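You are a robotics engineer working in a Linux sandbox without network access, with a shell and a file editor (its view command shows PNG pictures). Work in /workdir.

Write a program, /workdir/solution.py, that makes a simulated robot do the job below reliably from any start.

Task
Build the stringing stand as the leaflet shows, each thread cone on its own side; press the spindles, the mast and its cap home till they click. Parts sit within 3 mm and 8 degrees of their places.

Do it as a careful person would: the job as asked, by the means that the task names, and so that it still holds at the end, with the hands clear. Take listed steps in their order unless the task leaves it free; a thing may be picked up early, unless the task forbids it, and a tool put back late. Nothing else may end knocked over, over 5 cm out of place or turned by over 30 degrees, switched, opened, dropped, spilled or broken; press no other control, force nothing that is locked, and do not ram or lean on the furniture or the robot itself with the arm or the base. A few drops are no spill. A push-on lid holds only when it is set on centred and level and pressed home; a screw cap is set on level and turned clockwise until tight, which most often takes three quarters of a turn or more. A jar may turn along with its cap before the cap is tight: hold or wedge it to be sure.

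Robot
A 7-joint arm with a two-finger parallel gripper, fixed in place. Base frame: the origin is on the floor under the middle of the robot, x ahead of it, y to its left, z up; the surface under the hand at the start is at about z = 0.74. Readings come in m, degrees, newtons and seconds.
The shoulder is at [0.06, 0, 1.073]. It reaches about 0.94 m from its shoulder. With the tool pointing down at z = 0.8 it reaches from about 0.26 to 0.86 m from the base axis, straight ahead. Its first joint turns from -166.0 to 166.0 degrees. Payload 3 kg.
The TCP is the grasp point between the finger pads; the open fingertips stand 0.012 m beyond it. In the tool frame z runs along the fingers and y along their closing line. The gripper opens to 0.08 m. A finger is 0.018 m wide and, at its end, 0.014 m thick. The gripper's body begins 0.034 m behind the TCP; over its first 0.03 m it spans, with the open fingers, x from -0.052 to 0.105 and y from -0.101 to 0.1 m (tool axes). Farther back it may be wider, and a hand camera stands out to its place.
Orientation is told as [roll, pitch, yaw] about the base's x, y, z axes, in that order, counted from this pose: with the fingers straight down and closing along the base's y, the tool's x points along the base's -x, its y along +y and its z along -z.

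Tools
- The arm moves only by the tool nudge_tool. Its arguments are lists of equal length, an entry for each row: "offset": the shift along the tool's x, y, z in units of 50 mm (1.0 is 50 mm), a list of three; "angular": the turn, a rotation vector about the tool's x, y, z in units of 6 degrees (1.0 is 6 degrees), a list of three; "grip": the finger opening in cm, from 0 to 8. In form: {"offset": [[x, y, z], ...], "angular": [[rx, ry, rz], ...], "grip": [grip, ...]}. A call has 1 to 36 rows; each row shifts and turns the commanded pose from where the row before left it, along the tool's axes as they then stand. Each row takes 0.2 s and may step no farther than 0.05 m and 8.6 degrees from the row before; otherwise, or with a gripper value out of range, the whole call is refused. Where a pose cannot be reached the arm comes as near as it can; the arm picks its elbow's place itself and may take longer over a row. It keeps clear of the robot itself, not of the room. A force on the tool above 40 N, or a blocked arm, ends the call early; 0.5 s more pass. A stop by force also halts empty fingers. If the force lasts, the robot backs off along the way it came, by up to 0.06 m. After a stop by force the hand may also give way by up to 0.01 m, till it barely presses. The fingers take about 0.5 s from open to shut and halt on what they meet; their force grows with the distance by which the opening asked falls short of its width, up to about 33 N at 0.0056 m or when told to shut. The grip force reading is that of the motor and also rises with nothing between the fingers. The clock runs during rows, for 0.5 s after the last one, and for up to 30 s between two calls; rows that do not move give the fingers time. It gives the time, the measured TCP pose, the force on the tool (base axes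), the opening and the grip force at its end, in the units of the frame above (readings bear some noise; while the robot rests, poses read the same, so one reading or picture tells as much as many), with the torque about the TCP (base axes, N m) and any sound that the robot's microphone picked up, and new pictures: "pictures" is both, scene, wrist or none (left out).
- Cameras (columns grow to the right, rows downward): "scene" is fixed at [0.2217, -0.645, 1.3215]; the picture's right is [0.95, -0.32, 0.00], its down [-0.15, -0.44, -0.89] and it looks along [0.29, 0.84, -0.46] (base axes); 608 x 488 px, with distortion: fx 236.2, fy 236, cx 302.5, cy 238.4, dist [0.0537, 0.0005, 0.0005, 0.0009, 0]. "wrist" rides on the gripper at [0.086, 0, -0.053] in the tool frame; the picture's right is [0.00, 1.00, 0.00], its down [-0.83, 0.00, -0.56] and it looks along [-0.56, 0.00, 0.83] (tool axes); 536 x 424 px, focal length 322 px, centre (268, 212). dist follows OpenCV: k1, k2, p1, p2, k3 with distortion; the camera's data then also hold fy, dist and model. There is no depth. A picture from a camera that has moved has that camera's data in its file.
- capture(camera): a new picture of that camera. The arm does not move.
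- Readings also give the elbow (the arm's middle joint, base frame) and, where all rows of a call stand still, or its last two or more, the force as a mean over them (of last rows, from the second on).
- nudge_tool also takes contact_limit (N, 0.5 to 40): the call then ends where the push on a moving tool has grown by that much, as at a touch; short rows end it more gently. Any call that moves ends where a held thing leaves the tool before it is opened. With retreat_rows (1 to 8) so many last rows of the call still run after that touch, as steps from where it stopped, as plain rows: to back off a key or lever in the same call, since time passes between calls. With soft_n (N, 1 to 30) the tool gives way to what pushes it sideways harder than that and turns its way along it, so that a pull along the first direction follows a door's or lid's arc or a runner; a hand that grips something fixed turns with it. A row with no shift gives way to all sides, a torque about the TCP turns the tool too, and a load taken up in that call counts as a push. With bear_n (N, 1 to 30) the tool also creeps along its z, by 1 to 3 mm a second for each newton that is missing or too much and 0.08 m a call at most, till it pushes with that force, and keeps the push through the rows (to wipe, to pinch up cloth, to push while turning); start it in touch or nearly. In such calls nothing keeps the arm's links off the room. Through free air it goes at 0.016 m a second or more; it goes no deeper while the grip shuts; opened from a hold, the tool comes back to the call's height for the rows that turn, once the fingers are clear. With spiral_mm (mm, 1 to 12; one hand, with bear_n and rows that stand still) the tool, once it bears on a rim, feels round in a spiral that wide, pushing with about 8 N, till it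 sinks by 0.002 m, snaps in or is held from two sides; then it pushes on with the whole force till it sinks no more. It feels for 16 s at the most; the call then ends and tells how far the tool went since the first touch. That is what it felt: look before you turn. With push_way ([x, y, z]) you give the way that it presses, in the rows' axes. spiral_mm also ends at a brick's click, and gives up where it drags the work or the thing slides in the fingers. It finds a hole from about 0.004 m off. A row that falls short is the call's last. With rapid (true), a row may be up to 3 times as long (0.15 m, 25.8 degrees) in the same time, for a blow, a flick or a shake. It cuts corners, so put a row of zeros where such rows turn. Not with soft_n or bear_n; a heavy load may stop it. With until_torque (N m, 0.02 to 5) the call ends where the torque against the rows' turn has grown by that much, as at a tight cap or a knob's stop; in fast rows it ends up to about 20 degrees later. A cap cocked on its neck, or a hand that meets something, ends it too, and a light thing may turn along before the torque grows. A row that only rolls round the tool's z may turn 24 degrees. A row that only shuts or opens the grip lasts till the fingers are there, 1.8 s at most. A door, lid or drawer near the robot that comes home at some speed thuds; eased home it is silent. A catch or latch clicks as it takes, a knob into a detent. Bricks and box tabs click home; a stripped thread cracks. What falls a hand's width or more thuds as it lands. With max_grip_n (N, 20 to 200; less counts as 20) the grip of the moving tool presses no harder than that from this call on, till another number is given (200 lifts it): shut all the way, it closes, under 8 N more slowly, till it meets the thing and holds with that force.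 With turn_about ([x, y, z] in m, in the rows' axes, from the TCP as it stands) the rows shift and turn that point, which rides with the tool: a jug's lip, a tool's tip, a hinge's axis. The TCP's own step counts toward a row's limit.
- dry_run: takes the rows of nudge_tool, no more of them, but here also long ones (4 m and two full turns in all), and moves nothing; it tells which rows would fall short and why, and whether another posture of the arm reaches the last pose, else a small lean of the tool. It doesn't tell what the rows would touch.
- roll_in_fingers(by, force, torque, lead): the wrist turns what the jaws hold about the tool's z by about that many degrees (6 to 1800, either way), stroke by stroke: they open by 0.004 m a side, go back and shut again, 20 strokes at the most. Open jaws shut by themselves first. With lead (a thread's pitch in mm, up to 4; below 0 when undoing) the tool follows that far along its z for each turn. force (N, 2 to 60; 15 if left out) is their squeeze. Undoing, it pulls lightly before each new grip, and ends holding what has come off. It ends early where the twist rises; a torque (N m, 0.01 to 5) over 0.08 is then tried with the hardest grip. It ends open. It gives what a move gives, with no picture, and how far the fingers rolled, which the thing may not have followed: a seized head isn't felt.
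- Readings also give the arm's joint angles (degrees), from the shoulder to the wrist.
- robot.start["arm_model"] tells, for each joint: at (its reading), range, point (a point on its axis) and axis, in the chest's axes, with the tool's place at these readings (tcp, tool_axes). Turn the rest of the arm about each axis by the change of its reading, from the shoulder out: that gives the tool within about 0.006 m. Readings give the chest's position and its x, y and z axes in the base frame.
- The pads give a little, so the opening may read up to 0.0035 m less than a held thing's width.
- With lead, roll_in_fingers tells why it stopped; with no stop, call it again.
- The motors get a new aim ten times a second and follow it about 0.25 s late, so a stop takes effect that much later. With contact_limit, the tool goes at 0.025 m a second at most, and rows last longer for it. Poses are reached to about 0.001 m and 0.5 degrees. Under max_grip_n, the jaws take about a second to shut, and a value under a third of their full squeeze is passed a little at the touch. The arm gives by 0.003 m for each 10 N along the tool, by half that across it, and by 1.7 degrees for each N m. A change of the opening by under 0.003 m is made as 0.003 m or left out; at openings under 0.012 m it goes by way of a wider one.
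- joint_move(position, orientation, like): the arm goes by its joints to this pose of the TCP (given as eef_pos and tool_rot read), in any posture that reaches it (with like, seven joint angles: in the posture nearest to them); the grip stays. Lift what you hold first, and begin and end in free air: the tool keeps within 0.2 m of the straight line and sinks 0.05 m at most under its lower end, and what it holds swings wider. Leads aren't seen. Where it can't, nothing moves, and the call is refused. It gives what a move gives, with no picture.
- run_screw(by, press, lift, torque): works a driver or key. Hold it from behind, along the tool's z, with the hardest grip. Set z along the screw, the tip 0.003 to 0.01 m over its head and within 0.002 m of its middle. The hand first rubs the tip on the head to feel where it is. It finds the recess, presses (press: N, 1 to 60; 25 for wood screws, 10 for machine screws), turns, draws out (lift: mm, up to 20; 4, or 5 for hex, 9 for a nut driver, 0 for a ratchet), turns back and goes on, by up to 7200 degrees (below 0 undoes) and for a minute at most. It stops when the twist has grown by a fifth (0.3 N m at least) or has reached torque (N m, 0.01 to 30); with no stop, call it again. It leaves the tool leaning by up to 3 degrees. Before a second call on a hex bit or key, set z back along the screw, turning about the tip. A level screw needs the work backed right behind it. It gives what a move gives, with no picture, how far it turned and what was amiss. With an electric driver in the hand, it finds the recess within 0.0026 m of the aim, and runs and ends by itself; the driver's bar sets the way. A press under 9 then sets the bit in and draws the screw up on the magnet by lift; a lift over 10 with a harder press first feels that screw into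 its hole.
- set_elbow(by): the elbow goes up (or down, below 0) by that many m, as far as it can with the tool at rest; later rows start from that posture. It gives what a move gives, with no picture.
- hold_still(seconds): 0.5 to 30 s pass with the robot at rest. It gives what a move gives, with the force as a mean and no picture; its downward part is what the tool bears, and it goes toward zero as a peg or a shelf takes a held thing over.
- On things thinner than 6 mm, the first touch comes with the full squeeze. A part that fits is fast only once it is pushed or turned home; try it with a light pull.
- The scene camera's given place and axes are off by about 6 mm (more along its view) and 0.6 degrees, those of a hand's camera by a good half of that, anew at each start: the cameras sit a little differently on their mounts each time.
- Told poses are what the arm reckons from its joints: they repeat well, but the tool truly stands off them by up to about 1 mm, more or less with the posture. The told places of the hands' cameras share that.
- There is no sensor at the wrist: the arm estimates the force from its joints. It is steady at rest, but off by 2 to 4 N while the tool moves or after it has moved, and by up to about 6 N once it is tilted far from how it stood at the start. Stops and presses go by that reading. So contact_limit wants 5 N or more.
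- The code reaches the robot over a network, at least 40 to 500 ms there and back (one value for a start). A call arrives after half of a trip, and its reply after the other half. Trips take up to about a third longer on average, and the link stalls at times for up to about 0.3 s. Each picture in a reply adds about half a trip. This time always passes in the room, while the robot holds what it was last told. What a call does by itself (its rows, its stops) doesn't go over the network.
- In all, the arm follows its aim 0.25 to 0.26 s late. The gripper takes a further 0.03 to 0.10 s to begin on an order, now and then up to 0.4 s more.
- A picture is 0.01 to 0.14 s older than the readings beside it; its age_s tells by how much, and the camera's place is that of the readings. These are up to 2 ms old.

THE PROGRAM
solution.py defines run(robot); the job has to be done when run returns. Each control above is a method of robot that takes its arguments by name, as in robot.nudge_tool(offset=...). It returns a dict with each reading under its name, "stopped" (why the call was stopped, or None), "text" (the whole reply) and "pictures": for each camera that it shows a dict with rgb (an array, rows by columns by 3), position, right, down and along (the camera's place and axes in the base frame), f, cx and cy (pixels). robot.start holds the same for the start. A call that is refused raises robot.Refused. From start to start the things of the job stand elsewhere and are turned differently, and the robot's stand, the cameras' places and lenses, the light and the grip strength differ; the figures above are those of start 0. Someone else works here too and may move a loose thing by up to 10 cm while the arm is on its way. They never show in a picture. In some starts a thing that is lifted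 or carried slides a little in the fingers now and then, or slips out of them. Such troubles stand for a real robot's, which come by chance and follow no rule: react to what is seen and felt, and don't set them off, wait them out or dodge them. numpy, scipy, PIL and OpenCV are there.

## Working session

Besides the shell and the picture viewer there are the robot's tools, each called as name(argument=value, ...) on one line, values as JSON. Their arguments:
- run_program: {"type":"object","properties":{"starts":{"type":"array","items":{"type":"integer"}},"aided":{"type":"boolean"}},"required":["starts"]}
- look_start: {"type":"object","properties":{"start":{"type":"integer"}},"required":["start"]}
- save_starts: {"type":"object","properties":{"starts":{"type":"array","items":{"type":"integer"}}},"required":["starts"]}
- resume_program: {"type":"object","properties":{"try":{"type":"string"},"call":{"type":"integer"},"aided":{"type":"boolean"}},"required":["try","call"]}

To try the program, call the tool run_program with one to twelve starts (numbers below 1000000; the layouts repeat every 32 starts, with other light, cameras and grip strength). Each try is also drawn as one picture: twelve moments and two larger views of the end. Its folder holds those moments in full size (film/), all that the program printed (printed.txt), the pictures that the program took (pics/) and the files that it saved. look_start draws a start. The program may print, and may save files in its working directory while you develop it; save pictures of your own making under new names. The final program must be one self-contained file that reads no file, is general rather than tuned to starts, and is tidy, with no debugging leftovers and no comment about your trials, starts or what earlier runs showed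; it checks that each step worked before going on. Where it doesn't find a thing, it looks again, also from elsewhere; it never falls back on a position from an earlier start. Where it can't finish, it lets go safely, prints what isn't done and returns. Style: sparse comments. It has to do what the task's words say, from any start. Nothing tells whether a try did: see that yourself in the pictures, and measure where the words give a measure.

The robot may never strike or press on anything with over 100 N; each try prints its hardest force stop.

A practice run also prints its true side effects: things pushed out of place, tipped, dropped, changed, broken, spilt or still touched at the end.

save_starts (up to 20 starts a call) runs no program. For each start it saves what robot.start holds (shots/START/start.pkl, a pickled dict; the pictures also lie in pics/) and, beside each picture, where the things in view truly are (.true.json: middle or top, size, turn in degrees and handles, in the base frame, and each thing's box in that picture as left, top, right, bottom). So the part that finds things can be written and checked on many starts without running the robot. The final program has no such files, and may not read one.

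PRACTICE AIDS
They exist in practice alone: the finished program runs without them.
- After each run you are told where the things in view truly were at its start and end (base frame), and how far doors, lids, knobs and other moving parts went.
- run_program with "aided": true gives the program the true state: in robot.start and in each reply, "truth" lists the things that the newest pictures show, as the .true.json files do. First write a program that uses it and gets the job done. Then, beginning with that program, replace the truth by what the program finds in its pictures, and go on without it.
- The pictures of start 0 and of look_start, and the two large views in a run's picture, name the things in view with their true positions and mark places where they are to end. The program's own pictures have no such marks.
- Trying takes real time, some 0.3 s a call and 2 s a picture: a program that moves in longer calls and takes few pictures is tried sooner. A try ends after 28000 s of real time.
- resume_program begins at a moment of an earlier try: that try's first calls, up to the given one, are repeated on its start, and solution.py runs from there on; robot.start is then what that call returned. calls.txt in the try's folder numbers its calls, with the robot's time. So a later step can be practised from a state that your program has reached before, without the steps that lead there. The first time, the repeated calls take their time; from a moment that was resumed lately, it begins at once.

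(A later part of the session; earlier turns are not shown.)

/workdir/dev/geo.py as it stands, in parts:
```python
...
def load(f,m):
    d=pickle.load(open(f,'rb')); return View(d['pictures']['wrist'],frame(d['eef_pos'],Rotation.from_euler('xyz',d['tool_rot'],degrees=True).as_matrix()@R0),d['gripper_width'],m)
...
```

```bash
cd /workdir && cat src/20_fit.py src/40_arm.py && tail -60 solution.py
```

```text
# ---------------------------------------------------------------- pictures and edge fitting

class View:
    """A picture of the hand's camera, with the hand as it stood."""

    def __init__(self, picture, tool, opening, mount):
        self.rgb = np.asarray(picture["rgb"], np.float32)
        self.height, self.width = self.rgb.shape[:2]
        axes = np.stack([picture["right"], picture["down"], picture["along"]], 1)
        self.told = frame(picture["position"], Rotation.from_matrix(axes).as_matrix())
        self.f = picture["f"]
        self.centre = np.array([picture["cx"], picture["cy"]]) - 0.5
        self.tool, self.opening = tool, opening
        self.remount(mount)
        self.soft = cv2.GaussianBlur(self.rgb, (0, 0), 1.0)
        level = np.log(self.soft + 25)
        self.gx = cv2.Sobel(level, cv2.CV_32F, 1, 0, scale=0.125)
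        self.gy = cv2.Sobel(level, cv2.CV_32F, 0, 1, scale=0.125)

    def remount(self, mount):
        self.pose = self.told @ frame(mount[:3], Rotation.from_rotvec(mount[3:]).as_matrix())
        self.eye = self.pose[:3, 3]

    def local(self, points):
        return (points - self.eye) @ self.pose[:3, :3]

    def project(self, points):
        q = self.local(points)
        return self.centre + self.f * q[..., :2] / np.maximum(q[..., 2:], 0.01)

    def on_plane(self, pixels, z):
        flat = (np.asarray(pixels, float) - self.centre) / self.f
        rays = np.concatenate([flat, np.ones_like(flat[..., :1])], -1) @ self.pose[:3, :3].T
        return self.eye + rays * (z - self.eye[2]) / np.minimum(rays[..., 2:], -0.05)

    def inside(self, pixels, border=4):
        return ((pixels > border) & (pixels < np.array([self.width, self.height]) - 1 - border)).all(-1)

    def fingers(self):
        return [(FINGERS[side], self.tool @ frame((0, side * self.opening / 2, 0))) for side in (-1, 1)]

    def sees(self, points, blockers):
        seen = self.inside(self.project(points)) & (self.local(points)[:, 2] > 0.02)
        for shape, T in list(blockers) + self.fingers():
            if not seen.any():
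                break
            back = inverse(T)
            eye, local = apply(back, self.eye), apply(back, points)
            rays = local - eye
            along = np.clip(rays @ (shape.middle - eye) / (rays ** 2).sum(1), 0, 1)
            near = seen & (np.linalg.norm(eye + along[:, None] * rays - shape.middle, axis=1) < shape.size)
            if near.any():
                seen[near] = ~np.any([s.hides(eye, local[near]) for s in shape.solids], 0)
        return seen


def sample(image, pixels):
    grid = np.asarray(pixels, np.float32).reshape(len(pixels), -1, 2)
    out = cv2.remap(image, grid, None, cv2.INTER_LINEAR, borderMode=cv2.BORDER_REPLICATE)
    return out.reshape(pixels.shape[:-1] + image.shape[2:])


def outline(view, shape, T, blockers=(), step=2.5):
    """Points on the visible edges, in the thing's frame, and the edges' normals in the picture."""
    loops = []
    for solid in shape.solids:
        hull = cv2.convexHull(view.project(apply(T, solid.points)).astype(np.float32), returnPoints=False)
        loops.append(solid.points[hull[:, 0]])
    eye = apply(inverse(T), view.eye)
    loops += [mark for mark in shape.marks if eye[2] > mark[0, 2] + 0.01]
    points, normals = [np.zeros((0, 3))], [np.zeros((0, 2))]
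    for loop in loops:
        loop = np.vstack([loop, loop[:1]])
        sides = np.diff(view.project(apply(T, loop)), axis=0)
        lengths = np.linalg.norm(sides, axis=1) + 1e-9
        ends = np.cumsum(lengths)
        count = int(np.clip(ends[-1] / step, 6, 160))
        at = (np.arange(count) + 0.5) * ends[-1] / count
        i = np.searchsorted(ends, at)
        part = 1 - (ends[i] - at) / lengths[i]
        points.append(loop[i] + part[:, None] * (loop[i + 1] - loop[i]))
        normals.append(np.stack([sides[i, 1], -sides[i, 0]], 1) / lengths[i, None])
    points, normals = np.vstack(points), np.vstack(normals)
    seen = view.sees(apply(T, points), [(shape, T), *blockers])
    # A line that runs inside a flat face of another piece is no edge.
    for solid in shape.solids:
        depth = points @ solid.planes[:, :3].T + solid.planes[:, 3]
        if len(solid.points) == 8 and not shape.marks:
            seen &= (np.sort(depth, 1)[:, -2] > -0.001) | (depth.max(1) > 0.0003)
    return points[seen], normals[seen]


def edge_strength(view, pixels, normals):
    """How clearly an edge with these normals shows at these pixels, from 0 to 1."""
    gx, gy = sample(view.gx, pixels), sample(view.gy, pixels)
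    nx, ny = normals[..., :1], normals[..., 1:]
    across = np.linalg.norm(gx * nx + gy * ny, axis=-1)
    along = np.linalg.norm(gx * ny - gy * nx, axis=-1)
    clear = np.maximum(across - 1.5 * along, 0)
    return clear / (clear + 0.04)


def find_edges(view, pixels, normals, width):
    """The nearest clear edge along each normal: its offset in pixels and its weight."""
    steps = np.arange(-width - 2, width + 2.01, 0.5)
    tangents = normals[:, ::-1] * [1, -1]
    line = pixels[:, None] + steps[None, :, None] * normals[:, None]
    profile = sum(sample(view.rgb, line + k * tangents[:, None]) for k in (-1, 0, 1)) / 3
    slope = cv2.filter2D(profile, -1, np.array([[-1, -2, -1.5, 0, 1.5, 2, 1]], np.float32) / 8.5)
    slope = np.linalg.norm(slope, axis=2)
    peaks = (slope >= np.roll(slope, 1, 1)) & (slope >= np.roll(slope, -1, 1)) & (np.abs(steps) <= width)
    i = (peaks * np.sqrt(slope) * np.exp(-0.7 * (steps / width) ** 2)).argmax(1)
    rows = np.arange(len(i))
    before, peak, after = slope[rows, i - 1], slope[rows, i], slope[rows, (i + 1) % len(steps)]
    offsets = steps[i] + 0.25 * (before - after) / np.minimum(before - 2 * peak + after, -1e-6)
    weights = edge_strength(view, pixels + offsets[:, None] * normals, normals) * peaks[rows, i]
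    return np.where(weights > 0, offsets, 0), weights


def fit_edges(scene, spread, widths=(4, 2.5, 1.5, 1.5), start=None):
    """Finds the parameters v for which scene(v), a list of (view, shape, pose, blockers), meets the
    edges in the pictures. spread is the prior's width for each parameter. Also gives the support."""
    spread = np.asarray(spread, float)
    v = np.zeros(len(spread)) if start is None else np.array(start, float)
    support = 0.0
    for width in widths:
        found = []
        for view, shape, T, blockers in scene(v):
            points, normals = outline(view, shape, T, blockers)
            if len(points) == 0:
                found.append((points, normals, normals, np.zeros(0)))
                continue
            pixels = view.project(apply(T, points))
            offsets, weights = find_edges(view, pixels, normals, width)
            found.append((points, normals, pixels + offsets[:, None] * normals, weights))
        weights = np.concatenate([f[3] for f in found])
        if len(weights) < 10:
            return v, 0.0

        def misses(u):
            return np.concatenate([((view.project(apply(T, f[0])) - f[2]) * f[1]).sum(1)
                                   for (view, _, T, _), f in zip(scene(u), found)])

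        miss = misses(v)
        J = np.stack([(misses(v + d) - miss) / 0.01 for d in np.diag(spread) * 0.01], 1)
        change = np.zeros(len(v))
        for _ in range(5):
            w = weights / (1 + ((miss + J @ change) / (0.3 * width)) ** 2)
            change = np.linalg.solve(J.T @ (J * w[:, None]) + np.eye(len(v)), -J.T @ (w * miss) - v / spread)
        v = v + change * spread
        support = float(np.mean(weights * np.exp(-(miss + J @ change) ** 2)))
    return v, support


# ---------------------------------------------------------------- reach and clearance

HAND_DOWN = np.diag([-1.0, 1.0, -1.0])
CAMERA = np.array([0.086, 0.0, -0.053])
CAMERA_ALONG = np.array([-0.562, 0.0, 0.827])


def orientation(yaw, pitch, roll=0.0):
    """The tool's axes. With pitch above zero the hand leans away from its camera."""
    angles = np.stack(np.broadcast_arrays(roll, pitch, yaw), -1)
    matrices = Rotation.from_euler("xyz", angles.reshape(-1, 3), degrees=True).as_matrix()
    return matrices.reshape(angles.shape[:-1] + (3, 3)) @ HAND_DOWN


def unit(v):
    return v / (np.linalg.norm(v, axis=-1, keepdims=True) + 1e-12)


def posture(poses):
    """For poses (x, y, z, yaw, pitch): how easily the arm reaches them (out of reach below 0, at ease
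    from 1), and balls (x, y, z, radius) that cover its wrist and forearm."""
    upper, fore = 0.3266, 0.3928
    p, R = poses[:, :3], orientation(poses[:, 3], poses[:, 4])
    z = R[:, :, 2]
    corner = p - 0.207 * z
    forearm = unit(polar(1.0, bearing(p), -0.2) - SHOULDER * [1, 1, 0])
    for _ in range(8):
        out = unit(forearm - (forearm * z).sum(1, keepdims=True) * z)
        wrist = corner - 0.088 * out
        span = np.linalg.norm(wrist - SHOULDER, axis=1)
        bend = np.arccos(np.clip((span ** 2 + fore ** 2 - upper ** 2) / (2 * span * fore), -1, 1))
        slope = np.arctan2(wrist[:, 2] - SHOULDER[2], radius(wrist)) - bend - np.radians(12.1)
        forearm = polar(np.cos(slope), bearing(wrist), np.sin(slope)) - SHOULDER * [1, 1, 0]
    side = np.cross(out, z)
    flex = np.degrees(np.arccos(np.clip((forearm * z).sum(1), -1, 1)))
    flipped = (side * np.cross(UP, polar(1.0, bearing(wrist), 0.0) - SHOULDER * [1, 1, 0])).sum(1) < 0.2
    twist = np.degrees(np.arctan2(-(R[:, :, 0] * side).sum(1), -(R[:, :, 0] * out).sum(1)))
    nominal = poses[:, 3] - bearing(p)
    twist = nominal + wrap(twist - nominal)
    ease = np.min([(0.7165 - span) / 0.03, (span - 0.235) / 0.06, np.where(flipped, -1, (flex - 16) / 22),
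                   (twist + 110) / 25, (202 - twist) / 20], 0)
    centres = [corner, wrist, wrist + 0.06 * side, wrist - 0.06 * side, wrist - 0.1 * forearm, wrist - 0.2 * forearm]
    balls = np.concatenate([np.stack(centres, 1), np.full((len(p), len(centres), 1), 0.06)], 2)
    return ease, balls


def hand_balls(opening):
    balls = [(x, y, -0.044, 0.010) for x in (-0.011, 0.011) for y in np.linspace(-0.093, 0.093, 15)]
    balls += [(0, y, -0.066, 0.027) for y in np.linspace(-0.077, 0.077, 9)]
    balls += [(0, y, -0.096, 0.032) for y in np.linspace(-0.072, 0.072, 7)]
    balls += [(0, 0, z, 0.046) for z in (-0.115, -0.14, -0.17)] + [(0, -0.06, -0.13, 0.032)]
    balls += [(-0.042, y, z, 0.012) for y in (-0.014, 0, 0.014) for z in (-0.052, -0.068, -0.084)]
    balls += [(0.089, y, -0.06, 0.02) for y in (-0.008, 0.008)] + [(0.04, 0, -0.09, 0.013), (0.06, 0, -0.078, 0.013)]
    for side in (-1, 1):
        y = opening / 2
        balls += [(x, side * (y + 0.0075), z, 0.0065) for x in (-0.003, 0.003) for z in (0.0055, -0.004)]
        balls += [(0, side * (y + 0.014), z, 0.012) for z in (-0.015, -0.028)]
    return np.array(balls, float)


def thing_balls(shape, T):
    """Balls that cover a thing at pose T."""
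    balls = []
    for solid in shape.solids:
        half = np.sort(solid.half)
        axis = np.eye(3)[solid.half.argmax()]
        reach = max(half[2] - half[1], 0)
        for s in np.linspace(-reach, reach, int(2 * reach / half[1]) + 1):
            balls.append([*apply(T, solid.middle + s * axis), 1.15 * half[1]])
    return np.array(balls)


def clearance(poses, balls, obstacles, links=None):
    """For each pose, the least gap between the balls (tool frame) and the obstacles or the table."""
    centres = np.einsum("nij,bj->nbi", orientation(poses[:, 3], poses[:, 4]), balls[:, :3]) + poses[:, None, :3]
    radii = np.broadcast_to(balls[:, 3], centres.shape[:2])
    if links is not None:
        centres, radii = np.concatenate([centres, links[..., :3]], 1), np.concatenate([radii, links[..., 3]], 1)
    gaps = np.full(radii.shape, 0.06)
    for shape, T in obstacles:
        near = ((centres - apply(T, shape.middle)) ** 2).sum(-1) < (radii + shape.size + 0.06) ** 2
        if near.any():
            local = apply(inverse(T), centres[near])
            gaps[near] = np.minimum(gaps[near], np.min([s.distance(local) for s in shape.solids], 0) - radii[near])
    return gaps.min(1), (centres[..., 2] - radii).min(1) - TABLE


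def between(a, b, step=0.04, turn_step=7.0):
    """Poses from a (left out) to b, on an arc round the robot."""
    count = int(np.ceil(max(np.linalg.norm(b[:3] - a[:3]) / step * 1.1, np.abs(b[3:] - a[3:]).sum() / turn_step, 1)))
    s = np.arange(1, count + 1)[:, None] / count
    poses = a + s * (b - a)
    s = s[:, 0]
    poses[:, :3] = polar(radius(a) + s * (radius(b) - radius(a)), bearing(a) + s * (bearing(b) - bearing(a)), poses[:, 2])
    return poses


def raised(pose, by):
    return pose + np.array([0, 0, by, 0, 0])


def plan_route(start, goal, balls, obstacles, least_height):
    """Waypoints up, across and down; the way across may be drawn in or out to stay within reach."""
    def at(pose, r, z):
        return np.array([*polar(r, bearing(pose), z), *pose[3:]])

    def radii(pose):
        own = radius(pose)
        return [own] + [r for r in (0.8, 0.73, 0.66, 0.58, 0.5) if abs(r - own) > 0.03]

    lowest = max(min(start[2], goal[2]), TABLE + least_height - min(
        clearance(np.array([[*p[:2], TABLE, *p[3:]]]), balls, [])[1][0] for p in (start, goal)))
    options = [(2 * z + abs(a - radius(start)) + abs(b - radius(goal)) + abs(a - b), z, a, b)
               for z in lowest + np.arange(0, 0.28, 0.035) for a in radii(start) for b in radii(goal)]
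    wanted = min(0.6, posture(np.array([start, goal]))[0].min() - 0.1)
    best = (-np.inf, None)
    for _, z, a, b in sorted(options):
        points = [start, at(start, radius(start), max(z, start[2])), at(start, a, max(z, start[2])),
                  at(goal, b, max(z, goal[2])), at(goal, radius(goal), max(z, goal[2])), goal]
        across = np.vstack([between(p, q, 0.025) for p, q in zip(points[1:4], points[2:5])])
        ease, links = posture(across)
        merit = min(ease.min() - wanted, 0) * 0.03
        if merit > best[0]:
            merit += min(clearance(across, balls, obstacles, links)[0].min() - 0.025, 0)
        if merit > best[0]:
            best = (merit, points[1:])
        if merit >= 0:
            break
    if best[0] < -0.022:
        raise Trouble("no clear way for the arm")
    return best[1]


# ---------------------------------------------------------------- the arm

class Arm:
    def __init__(self, robot):
        self.robot = robot
        self.state = robot.start
        self.grip = 0.08
        self.sounds = ""

    @property
    def position(self):
        return np.array(self.state["eef_pos"], float)

    @property
    def tool(self):
        roll, pitch, yaw = self.state["tool_rot"]
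        return frame(self.position, orientation(yaw, pitch, roll))

    @property
    def pose(self):
        _, pitch, yaw = self.state["tool_rot"]
        joints = self.state["joint angles"]
        rough = bearing(self.position) - joints[6] - joints[4] * np.cos(np.radians(joints[5]))
        return np.array([*self.position, rough + wrap(yaw - rough), pitch])

    @property
    def opening(self):
        return self.state["gripper_width"]

    @property
    def force(self):
        return np.array(self.state["ft_force"], float)

    def take(self, reply):
        self.state = reply
        self.sounds += " ".join(line for line in reply["text"].splitlines() if line.startswith("heard"))
        return reply["stopped"] is None and "out of reach" not in reply["text"]

    def follow(self, poses, **options):
        """Runs through the poses, from where the tool is measured to be. False if it stopped early."""
        for first in range(0, len(poses), 36):
            chunk = poses[first:first + 36]
            places = np.vstack([self.position, chunk[:, :3]])
            axes = np.concatenate([self.tool[None, :3, :3], orientation(chunk[:, 3], chunk[:, 4])])
            shifts = np.einsum("nji,nj->ni", axes[:-1], np.diff(places, axis=0))
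            turns = Rotation.from_matrix(axes[:-1].transpose(0, 2, 1) @ axes[1:]).as_rotvec(degrees=True)
            shifts *= np.minimum(1, 0.0495 / (np.linalg.norm(shifts, axis=1, keepdims=True) + 1e-12))
            turns *= np.minimum(1, 8.5 / (np.linalg.norm(turns, axis=1, keepdims=True) + 1e-12))
            if not self.take(self.robot.nudge_tool(offset=(shifts / 0.05).tolist(), angular=(turns / 6).tolist(),
                                                   grip=[self.grip * 100] * len(chunk), **options)):
                return False
        return True

    def move(self, *waypoints, step=0.04, **options):
        points = [self.pose, *waypoints]
        legs = [between(a, b, step) for a, b in zip(points, points[1:]) if np.abs(a - b).max() > 1e-6]
        return self.follow(np.vstack(legs), **options) if legs else True

    def shift(self, by, rows=1, **options):
        """Shifts the commanded pose, whatever load the tool is under."""
        rows = max(rows, int(np.linalg.norm(by) / 0.04) + 1)
        row = (self.tool[:3, :3].T @ by / rows / 0.05).tolist()
        return self.take(self.robot.nudge_tool(offset=[row] * rows, angular=[[0.0] * 3] * rows,
                                               grip=[self.grip * 100] * rows, **options))

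    def settle(self, pose, within=0.0004, tries=4):
        for _ in range(tries):
            if np.linalg.norm(self.position - pose[:3]) < within and np.abs(self.pose[3:] - pose[3:]).max() < 0.8:
                return True
            if not self.move(pose, step=0.01):
                return False
        return np.linalg.norm(self.position - pose[:3]) < 0.003

        self.grip = float(np.clip(opening, 0, 0.08))
        self.shift(np.zeros(3), rows=2)
        return np.array(self.state["ft_force"], float)

    def take(self, reply):
        self.state = reply
        self.sounds += " ".join(line for line in reply["text"].splitlines() if line.startswith("heard"))
        return reply["stopped"] is None and "out of reach" not in reply["text"]

    def follow(self, poses, **options):
        """Runs through the poses, from where the tool is measured to be. False if it stopped early."""
        for first in range(0, len(poses), 36):
            chunk = poses[first:first + 36]
            places = np.vstack([self.position, chunk[:, :3]])
            axes = np.concatenate([self.tool[None, :3, :3], orientation(chunk[:, 3], chunk[:, 4])])
            shifts = np.einsum("nji,nj->ni", axes[:-1], np.diff(places, axis=0))
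            turns = Rotation.from_matrix(axes[:-1].transpose(0, 2, 1) @ axes[1:]).as_rotvec(degrees=True)
            shifts *= np.minimum(1, 0.0495 / (np.linalg.norm(shifts, axis=1, keepdims=True) + 1e-12))
            turns *= np.minimum(1, 8.5 / (np.linalg.norm(turns, axis=1, keepdims=True) + 1e-12))
            if not self.take(self.robot.nudge_tool(offset=(shifts / 0.05).tolist(), angular=(turns / 6).tolist(),
                                                   grip=[self.grip * 100] * len(chunk), **options)):
                return False
        return True

    def move(self, *waypoints, step=0.04, **options):
        points = [self.pose, *waypoints]
        legs = [between(a, b, step) for a, b in zip(points, points[1:]) if np.abs(a - b).max() > 1e-6]
        return self.follow(np.vstack(legs), **options) if legs else True

    def shift(self, by, rows=1, **options):
        """Shifts the commanded pose, whatever load the tool is under."""
        rows = max(rows, int(np.linalg.norm(by) / 0.04) + 1)
        row = (self.tool[:3, :3].T @ by / rows / 0.05).tolist()
        return self.take(self.robot.nudge_tool(offset=[row] * rows, angular=[[0.0] * 3] * rows,
                                               grip=[self.grip * 100] * rows, **options))

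    def settle(self, pose, within=0.0004, tries=4):
        for _ in range(tries):
            if np.linalg.norm(self.position - pose[:3]) < within and np.abs(self.pose[3:] - pose[3:]).max() < 0.8:
                return True
            if not self.move(pose, step=0.01):
                return False
        return np.linalg.norm(self.position - pose[:3]) < 0.003

        self.grip = float(np.clip(opening, 0, 0.08))
        self.shift(np.zeros(3), rows=2)
import pickle
def run(robot):
    a=Arm(robot)
    truth={}
    def note(o):
        for t in o.get('truth',[]): truth[(t['name'],round(t['centre'][0],2),round(t['centre'][1],2))]=t
    note(robot.start)
    mid=np.mean([bearing(np.array(t['centre'])) for t in truth.values()])
    b0=bearing(a.position); shots=[]
    a.move(np.array([*a.position[:2],1.12,*a.pose[3:]]))
    for b,r,z,pitch,dy in [(b0,.52,1.15,15,0),(mid+22,.52,1.15,15,0),(mid-3,.52,1.15,15,0),(mid-28,.52,1.15,15,0),(mid-15,.66,1.05,5,0),(mid+15,.62,1.03,20,0),(mid,.5,1.03,25,90)]:
        q=np.array([*polar(r,b,z),b+dy,pitch]); a.move(q)
        o=robot.capture(camera='wrist'); note(o)
        shots.append(dict(pic=o['pictures']['wrist'],tool=a.tool,opening=a.opening,joints=a.state['joint angles'],pose=a.pose))
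    pickle.dump(dict(shots=shots,truth=list(truth.values())),open('survey.pkl','wb'))
```

```bash
cd /workdir && cat dev/geo.py dev/show.py dev/truths.py dev/t_rel.py && ls runs | tail -12 && python3 -c "
import pickle
d=pickle.load(open('runs/011_start32/survey.pkl','rb'))
for t in d['truth']: print(t)
print(d['shots'][0]['pic'].keys(), [s['joints'] for s in d['shots']], [s['pose'] for s in d['shots']])
"
```

```text
import pickle,sys
exec(open('/workdir/src/00_head.py').read())
def finger(s): return Shape([Solid(np.array([[x,s*y,z] for x in(-.0105,.0105) for y,z in((-.001,.013),(.015,.013),(-.001,-.012),(.018,-.012))])),Solid(np.array([[x,s*y,z] for x in(-.012,.012) for y,z in((.002,-.008),(.019,-.008),(.004,-.04),(.03,-.04))]))])
FINGERS={s:finger(s) for s in(-1,1)}
exec(open('/workdir/src/20_fit.py').read())
R0=np.diag([-1.,1,-1])
def load(f,m):
    d=pickle.load(open(f,'rb')); return View(d['pictures']['wrist'],frame(d['eef_pos'],Rotation.from_euler('xyz',d['tool_rot'],degrees=True).as_matrix()@R0),d['gripper_width'],m)
def draw(items,size=490):
    ims=[]
    for view,shape,T,bl in items:
        P,n=outline(view,shape,T,bl); u=view.project(apply(T,P))
        if len(u)==0: u=view.project(apply(T,shape.points))
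        lo,hi=u.min(0),u.max(0); c=(lo+hi)/2; k=min(8,size/((hi-lo).max()+16))
        Mx=np.array([[k,0,size/2-k*c[0]],[0,k,size/2-k*c[1]]]); im=cv2.warpAffine((255*(view.rgb[:,:,::-1]/255)**.7).astype(np.uint8),Mx,(size,size),flags=cv2.INTER_CUBIC)
        for q in u@Mx[:,:2].T+Mx[:,2]: cv2.circle(im,(int(q[0]*16),int(q[1]*16)),14,(0,0,255),-1,cv2.LINE_AA,4)
        ims.append(im[::-1,::-1])
    return ims
def sheet(ims,out='/workdir/tmp/a.png',cols=4):
    ims=list(ims); cols=min(cols,len(ims))
    while len(ims)%cols: ims.append(ims[0]*0)
    cv2.imwrite(out,np.vstack([np.hstack(ims[i:i+cols]) for i in range(0,len(ims),cols)]))
def geofit(views,make,g,pose,fixed=(),extra=lambda g:[]):
    """fit geometry g (dict, mm) by coordinate re-building"""
    names=[k for k in g if k not in fixed]; g=dict(g); g0=dict(g)
    for width in (5,4,3,2,1.5,1.5,1.5):
        sh=make(g); T=pose(g); J=[];r=[];W=[]
        shs=[(make({**g,k:g[k]+.02}),pose({**g,k:g[k]+.02})) for k in names]
        allp=lambda s:np.vstack([x.points for x in s.solids]+list(s.marks))
        for v in views:
            P,n=outline(v,sh,T,extra(g)); 
            if len(P)==0: continue
            u=v.project(apply(T,P)); o,w=find_edges(v,u,n,width)
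            cols=[]
            for s2,T2 in shs:
                P2,n2=outline(v,s2,T2,extra(g),step=.7); u2=v.project(apply(T2,P2))
                # nearest with a similar normal
                A=allp(sh);B=allp(s2)
                d=np.linalg.norm(P[:,None]-A[None],axis=2)
                # displacement by interpolation along hull segment: use two-outline difference
                P3,n3=outline(v,s2,T2,extra(g))
                if len(P3)!=len(P):
                    j=np.linalg.norm(P[:,None]-P3[None],axis=2).argmin(1); P3=P3[j]
                cols.append(np.clip(((v.project(apply(T2,P3))-u)*n).sum(1)/.02,-4,4))
            J.append(np.stack(cols,1)); r.append(-o); W.append(w)
        J=np.vstack(J);r=np.concatenate(r);W=np.concatenate(W); ch=np.zeros(len(names)); off=np.array([g[k]-g0[k] for k in names])
        for _ in range(5):
            w=W/(1+((r+J@ch)/(.3*width))**2); ch=np.linalg.solve(J.T@(J*w[:,None])+np.eye(len(ch))*.3,-J.T@(w*r)-.3*off)
        for k,c in zip(names,ch): g[k]+=c
    print({k:round(float(v),2) for k,v in g.items()},'sup',np.mean(W*np.exp(-(r+J@ch)**2)).round(2))
    return g,draw([(v,make(g),pose(g),extra(g)) for v in views])
if __name__=='__main__':
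    BASE=Shape([box(-.115,.115,-.065,0,0,.006),box(-.115,.115,0,.065,0,.026),box(-.115,-.036,-.02,.001,0,.026),box(.036,.115,-.02,.001,0,.026)],
       [circle(.0046,.026,s*.07,.02,16) for s in(-1,1)]+[rectangle(-.005,.005,.015,.025,.026),circle(.0274,.0145,0,-.035),circle(.0234,.0145,0,-.035)])
    V=[load(f'/workdir/runs/006_start22/b{i}.pkl',np.zeros(6)) for i in range(6)]
    def scene(v):
        for w in V: w.remount(v[3:])
        return [(w,BASE,standing(.438+v[0],-.057+v[1],-82+v[2]),[]) for w in V]
    import time;t=time.time()
    v,s=fit_edges(scene,[.01,.01,3,.004,.004,.004,.008,.008,.008],(8,6,4,2.5,1.5,1.5)); print(v.round(5),s,time.time()-t); m=v[3:]; np.save('/workdir/tmp/m22.npy',m)
    L=lambda *fs:[load(f'/workdir/runs/00{f[0]}_start22/{f[1:]}.pkl',m) for f in fs]
    pose=lambda g:standing(g['x']/1e3,g['y']/1e3,g.get('yaw',0))
    la=lambda *p:lathe(*[(r/1e3,z/1e3) for r,z in p]); ci=lambda r,z,x=0:circle(r/1e3,z/1e3,x/1e3)
    ims=[]
    g,i=geofit(L('7s0','7s1'),lambda g:Shape([la((g['r'],0),(g['r'],g['h'])),la((g['rb'],g['h']),(g['rt'],g['H']))],[ci(g['r'],g['h']),ci(g['rh'],g['H'])]),dict(x=590,y=162,r=28,h=10,rb=18,rt=9,H=22,rh=7),pose); ims+=i
    g,i=geofit(L('7k0','7k1'),lambda g:Shape([la((g['r'],0),(g['r'],g['h']),(g['rt'],g['H']))],[ci(g['rt'],g['H'])]),dict(x=619,y=-351,r=12,h=16,rt=9,H=19),pose); ims+=i
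    g,i=geofit(L('7u0','7u1','6u0'),lambda g:Shape([la((g['r0'],0),(g['r1'],g['h'])),la((g['r2'],g['h']),(g['r'],g['H']))],[ci(g['r'],g['H']),ci(g['ri'],g['H'])]),dict(x=686,y=263,r0=21,r1=22,r2=24,h=12,r=26,ri=23,H=27),pose); ims+=i
    g,i=geofit(L('6c0','6s1','6u0'),lambda g:Shape([la((g['rf'],0),(g['rf'],g['hf']),(g['r0'],g['h0'])),la((g['r0'],g['h0']),(g['r1'],g['h1']),(g['r2'],g['h2'])),la((g['rk'],g['h2']),(g['rk2'],g['H']))],[ci(g['rk2'],g['H'])]),dict(x=622,y=39,rf=31,hf=3,r0=24,h0=9,r1=21,h1=96,r2=15,h2=108,rk=13,rk2=13,H=117),pose); ims+=i
    g,i=geofit(L('6a0','7a1'),lambda g:Shape([box(-g['X']/1e3,g['X']/1e3,-g['Y']/1e3,g['Y']/1e3,0,g['H']/1e3)],[rectangle(-g['q']/1e3,g['q']/1e3,-g['q']/1e3,g['q']/1e3,g['H']/1e3)]+[ci(r,g['H']+.5,s*g['e']) for s in(-1,1) for r in(g['re'],g['ri'])]),dict(x=560,y=-187,yaw=-91,X=85,Y=11,H=11,q=5,e=70,re=6,ri=2.5),pose); ims+=i
    g,i=geofit(L('6p0','7p1','7m1','7h1'),lambda g:Shape([box(-g['X']/1e3,g['X']/1e3,-g['Y']/1e3,g['Y']/1e3,0,g['H']/1e3)],[rectangle(-g['X']/1e3,g['X']/1e3,-g['Y']/1e3,g['Y']/1e3,g['H']/1e3)]),dict(x=672,y=-153,yaw=-76,X=85,Y=35,H=28),pose); ims+=i
    sheet(ims)
import sys,pickle,cv2,numpy as np
out=sys.argv[1]; sc=float(sys.argv[2]); flip=int(sys.argv[3]); ims=[]
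for f in sys.argv[4:]:
    im=cv2.imread(f) if f.endswith('png') else list(pickle.load(open(f,'rb'))['pictures'].values())[0]['rgb'][:,:,::-1]
    if flip: im=im[::-1,::-1]
    ims.append(cv2.resize(np.ascontiguousarray(im),None,fx=sc,fy=sc,interpolation=cv2.INTER_CUBIC))
n=max(1,int(2000//ims[0].shape[1])); n=min(n,len(ims))
while len(ims)%n: ims.append(ims[0]*0)
cv2.imwrite(out,np.vstack([np.hstack(ims[i:i+n]) for i in range(0,len(ims),n)]))
import json,pickle,numpy as np
def truth(s):
    out=[]
    for c in ('scene','wrist'):
        for t in json.load(open(f'/workdir/shots/{s}/pics/000_{c}.true.json'))['things']:
            if not any(o['name']==t['name'] and o['centre']==t['centre'] for o in out): out.append(t)
    return out
if __name__=='__main__':
  names={}
  for s in range(32):
    T=truth(s)
    d=pickle.load(open(f'shots/{s}/start.pkl','rb'))
    print(s,'eef',d['eef_pos'],'cam',d['pictures']['scene']['position'].round(2), 'wf',d['pictures']['wrist']['f'],d['pictures']['wrist']['rgb'].shape, d['pictures']['wrist'].get('dist'))
    print('   ',' | '.join(f"{t['name'].replace('stringing stand ','').replace('thread ','').replace('cone s','s')} {t['centre'][0]:.2f},{t['centre'][1]:.2f} r{np.hypot(t['centre'][0]-.06,t['centre'][1]):.2f}"+(f" y{t['yaw']:.0f}" if any(k in t['name'] for k in('base','guide','square')) else '') for t in sorted(T,key=lambda t:t['name'])))
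    for t in T: names.setdefault(t['name'],set()).add((tuple(t['size']),tuple(t['foot_top_z'])))
  for k,v in names.items(): print(k,v)
from geo import *
exec(open('/workdir/src/10_shapes.py').read())
import glob,os
m=np.load('/workdir/tmp/m22.npy')
ims=[]
for run,kind,pitch,h,hole in(('009','spindle',20,.079,-.07),('010','mast',15,.164,0)):
  for dx,dy in [(x,0) for x in(-2,-1,-.5,0,.5,1,1.5,2,3)]+[(.7,y) for y in(-2,-1.3,-.7,.7,1.3,2)]:
    w=load(f'/workdir/runs/{run}_start22/g{dx}_{dy}.pkl',m)
    v,s=fit_edges(lambda v:[(w,SHAPES['base'],standing(.4369+v[0],-.0575+v[1],-81.7+v[2],TABLE+v[3]),[])],[.003,.003,1,.001],(5,3,2,1.5))
    B=standing(.4369+v[0],-.0575+v[1],-81.7+v[2],TABLE+v[3])
    G=frame((0,0,0),(turn('y',pitch)@R0).T)@frame((0,0,-h))
    def T(u): return w.tool@frame(u[:3],Rotation.from_rotvec(u[3:],degrees=True).as_matrix())@G
    u,s2=fit_edges(lambda u:[(w,SHAPES[kind],T(u),[])],[.001,.0007,.0007,1,2,1],(5,3,2,1.5,1.5))
    e=T(u)[:3,3]-apply(B,[hole,.02,.026])
    print(kind,dx,dy,'base',(v*[1e3,1e3,1,1e3]).round(1),round(s,2),'hand',(u*[1e3,1e3,1e3,1,1,1]).round(1),round(s2,2),'tip-hole',(e*1e3).round(2),'need tcp',((w.tool[:2,3]-e[:2])*1e3).round(1))
    if (dx,dy) in((-2,0),(2,0)): ims+=draw([(w,SHAPES[kind],T(u),[])])
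sheet(ims)
007_start22
008_start22
009_start22
010_start22
011_start32
011_start33
011_start34
011_start35
011_start36
011_start37
011_start38
011_start39
{'name': 'stringing stand base', 'centre': [0.532, 0.428, 0.753], 'size': [0.23, 0.13, 0.026], 'yaw': 35.0, 'tilt': 0, 'foot_top_z': [0.74, 0.766]}
{'name': 'cone seat', 'centre': [0.422, 0.239, 0.751], 'size': [0.056, 0.056, 0.022], 'yaw': -130.0, 'tilt': 0, 'foot_top_z': [0.74, 0.762]}
{'name': 'lime thread cone', 'centre': [0.418, 0.554, 0.798], 'size': [0.062, 0.062, 0.117], 'yaw': 134.0, 'tilt': 0, 'foot_top_z': [0.74, 0.857]}
{'name': 'cone seat', 'centre': [0.268, 0.363, 0.751], 'size': [0.056, 0.056, 0.022], 'yaw': 162.0, 'tilt': 0, 'foot_top_z': [0.74, 0.762]}
{'name': 'violet thread cone', 'centre': [0.468, 0.678, 0.798], 'size': [0.062, 0.062, 0.117], 'yaw': 0.0, 'tilt': 0, 'foot_top_z': [0.74, 0.857]}
{'name': 'thread guide arm', 'centre': [0.699, 0.092, 0.746], 'size': [0.17, 0.022, 0.012], 'yaw': -65.0, 'tilt': 0, 'foot_top_z': [0.74, 0.752]}
{'name': 'small bead cup', 'centre': [0.217, 0.615, 0.753], 'size': [0.052, 0.051, 0.027], 'yaw': 33.0, 'tilt': 0, 'foot_top_z': [0.74, 0.767]}
{'name': 'cone spindle', 'centre': [0.681, 0.312, 0.803], 'size': [0.013, 0.013, 0.101], 'yaw': -27.0, 'tilt': 0, 'foot_top_z': [0.753, 0.854]}
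{'name': 'cone spindle', 'centre': [0.73, 0.288, 0.803], 'size': [0.013, 0.013, 0.101], 'yaw': -27.0, 'tilt': 0, 'foot_top_z': [0.753, 0.854]}
{'name': 'square mast', 'centre': [0.779, 0.263, 0.85], 'size': [0.015, 0.015, 0.199], 'yaw': -27.0, 'tilt': 0, 'foot_top_z': [0.751, 0.95]}
{'name': 'mast cap', 'centre': [0.607, 0.248, 0.75], 'size': [0.024, 0.024, 0.019], 'yaw': -69.0, 'tilt': 0, 'foot_top_z': [0.74, 0.759]}
{'name': 'spindle block', 'centre': [0.73, 0.288, 0.754], 'size': [0.17, 0.07, 0.028], 'yaw': -27.0, 'tilt': 0, 'foot_top_z': [0.74, 0.768]}
{'name': 'stringing stand leaflet', 'centre': [0.826, 0.493, 0.873], 'size': [0.42, 0.193, 0.265], 'yaw': -46.0, 'tilt': 0, 'foot_top_z': [0.74, 1.005]}
dict_keys(['position', 'right', 'down', 'along', 'f', 'cx', 'cy', 'age_s', 'rgb']) [[34.0, 2.6, 0.3, 101.3, 0.0, 91.2, -0.2], [46.1, 2.8, 13.7, 101.3, -0.6, 91.1, 0.9], [32.3, 2.7, 2.0, 101.3, 0.1, 91.1, -0.5], [18.8, 2.2, -9.5, 101.8, 0.3, 90.9, -0.1], [27.7, 23.9, -6.5, 87.6, 2.6, 73.8, -1.6], [46.5, 27.8, 7.6, 83.6, -3.1, 88.7, 2.1], [36.8, -3.3, 8.1, 129.6, -28.3, 60.2, -67.0]] [array([ 0.4896,  0.2935,  1.1509, 34.6   , 15.    ]), array([ 0.3252,  0.4484,  1.1488, 59.    , 15.1   ]), array([ 0.49  ,  0.2939,  1.1499, 34.8   , 15.1   ]), array([ 0.5721,  0.0856,  1.1503,  9.3   , 14.8   ]), array([ 0.6703,  0.2505,  1.0509, 22.3   ,  5.2   ]), array([ 0.4381,  0.4914,  1.0285, 52.3   , 19.8   ]), array([  0.4573,   0.3043,   1.0299, 127.6   ,  25.    ])]
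```

```bash
cd /workdir && cat > dev/survey_sheet.py <<'E'
import pickle,sys,glob,cv2,numpy as np
def load(s):
    return pickle.load(open(sorted(glob.glob(f'runs/*_start{s}/survey.pkl'))[-1],'rb'))
if __name__=='__main__':
    s=int(sys.argv[1]); d=load(s)
    ims=[np.asarray(x['pic']['rgb'],np.uint8) for x in d['shots']]
    while len(ims)%3: ims.append(np.zeros_like(ims[0]))
    sheet=np.vstack([np.hstack(ims[i:i+3]) for i in range(0,len(ims),3)])
    cv2.imwrite('tmp/sv.png',sheet[...,::-1])
E
python3 dev/survey_sheet.py 32
```

```text
(no output)
```

View /workdir/tmp/sv.png

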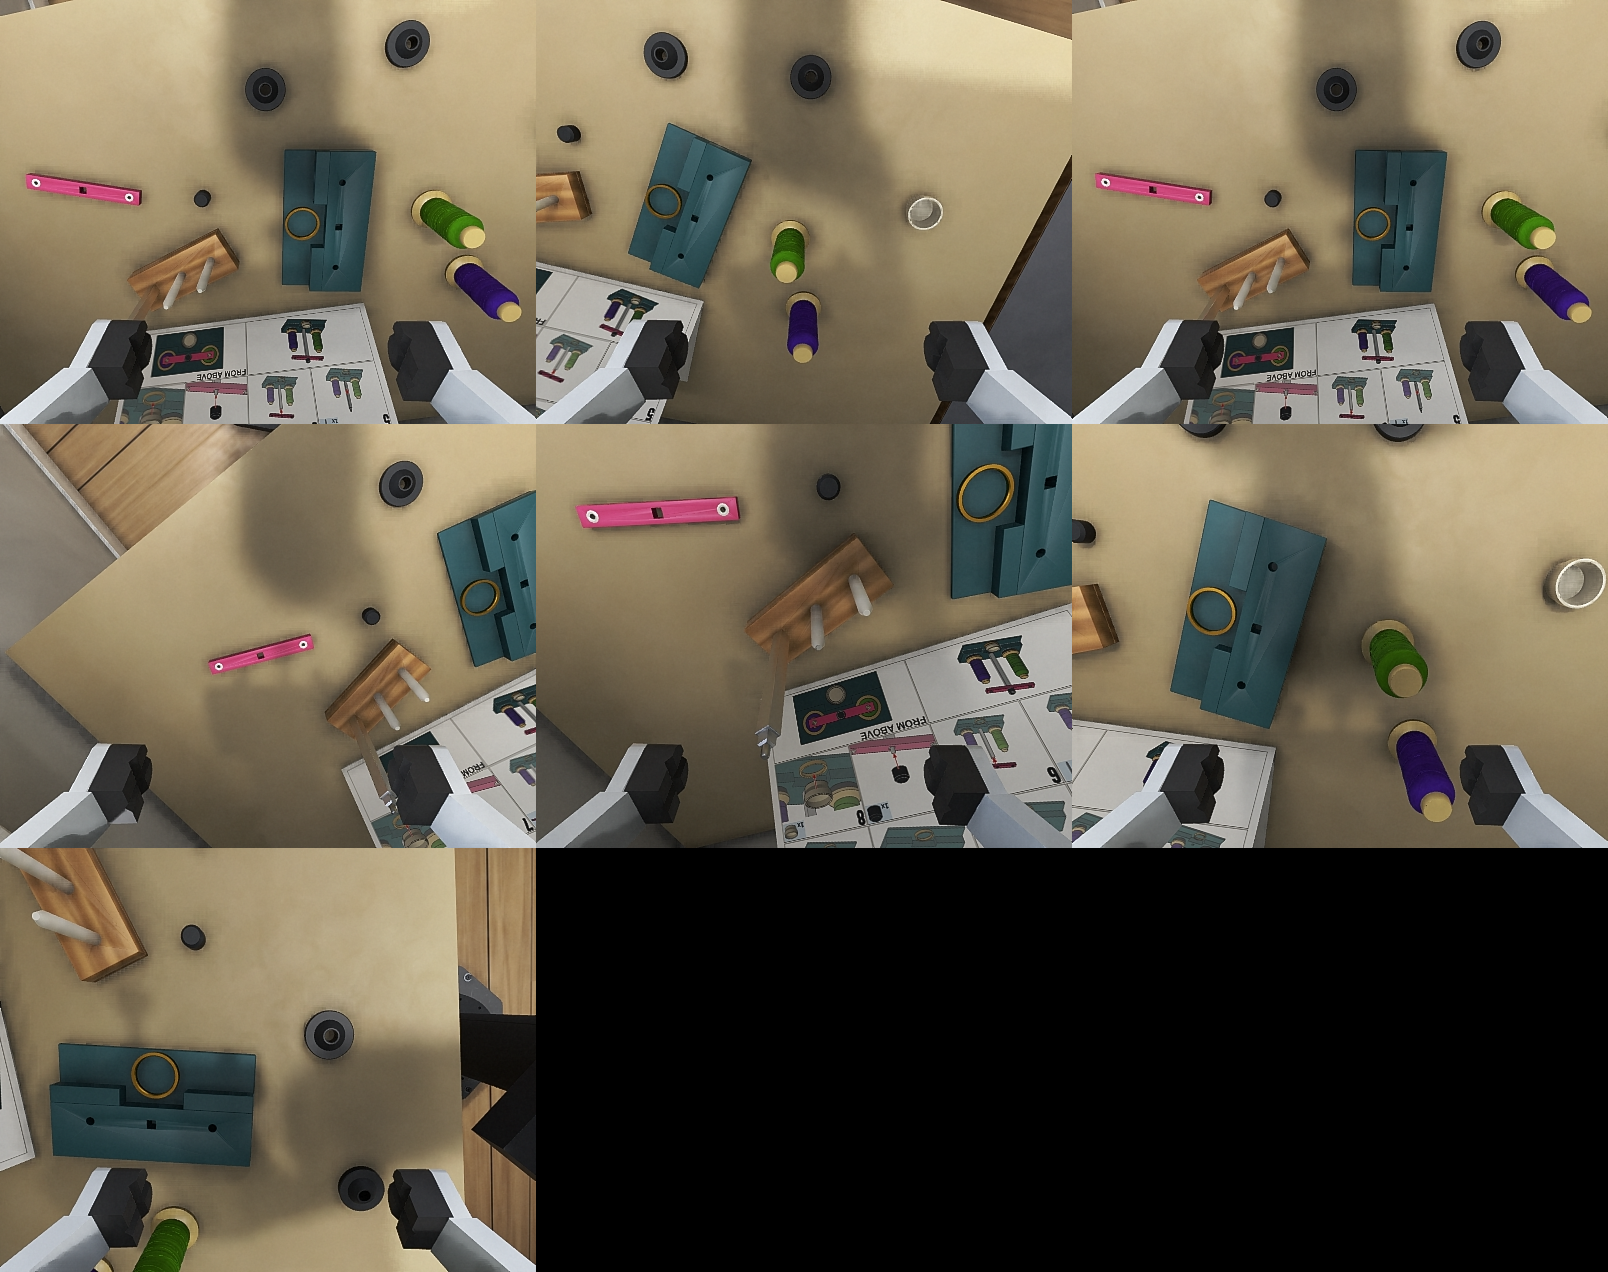

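```bash
cd /workdir && python3 - <<'E'
import sys; sys.path.insert(0,'dev')
from survey_sheet import *
rows=[]
for s in range(33,40):
    d=load(s); rows.append(np.hstack([cv2.resize(np.asarray(d['shots'][i]['pic']['rgb'],np.uint8),(402,318),interpolation=cv2.INTER_AREA) for i in (0,1,2,3)]))
cv2.imwrite('tmp/sv.png',np.vstack(rows[:4])[...,::-1]); cv2.imwrite('tmp/sv2.png',np.vstack(rows[4:])[...,::-1])
E
```

```text
(no output)
```

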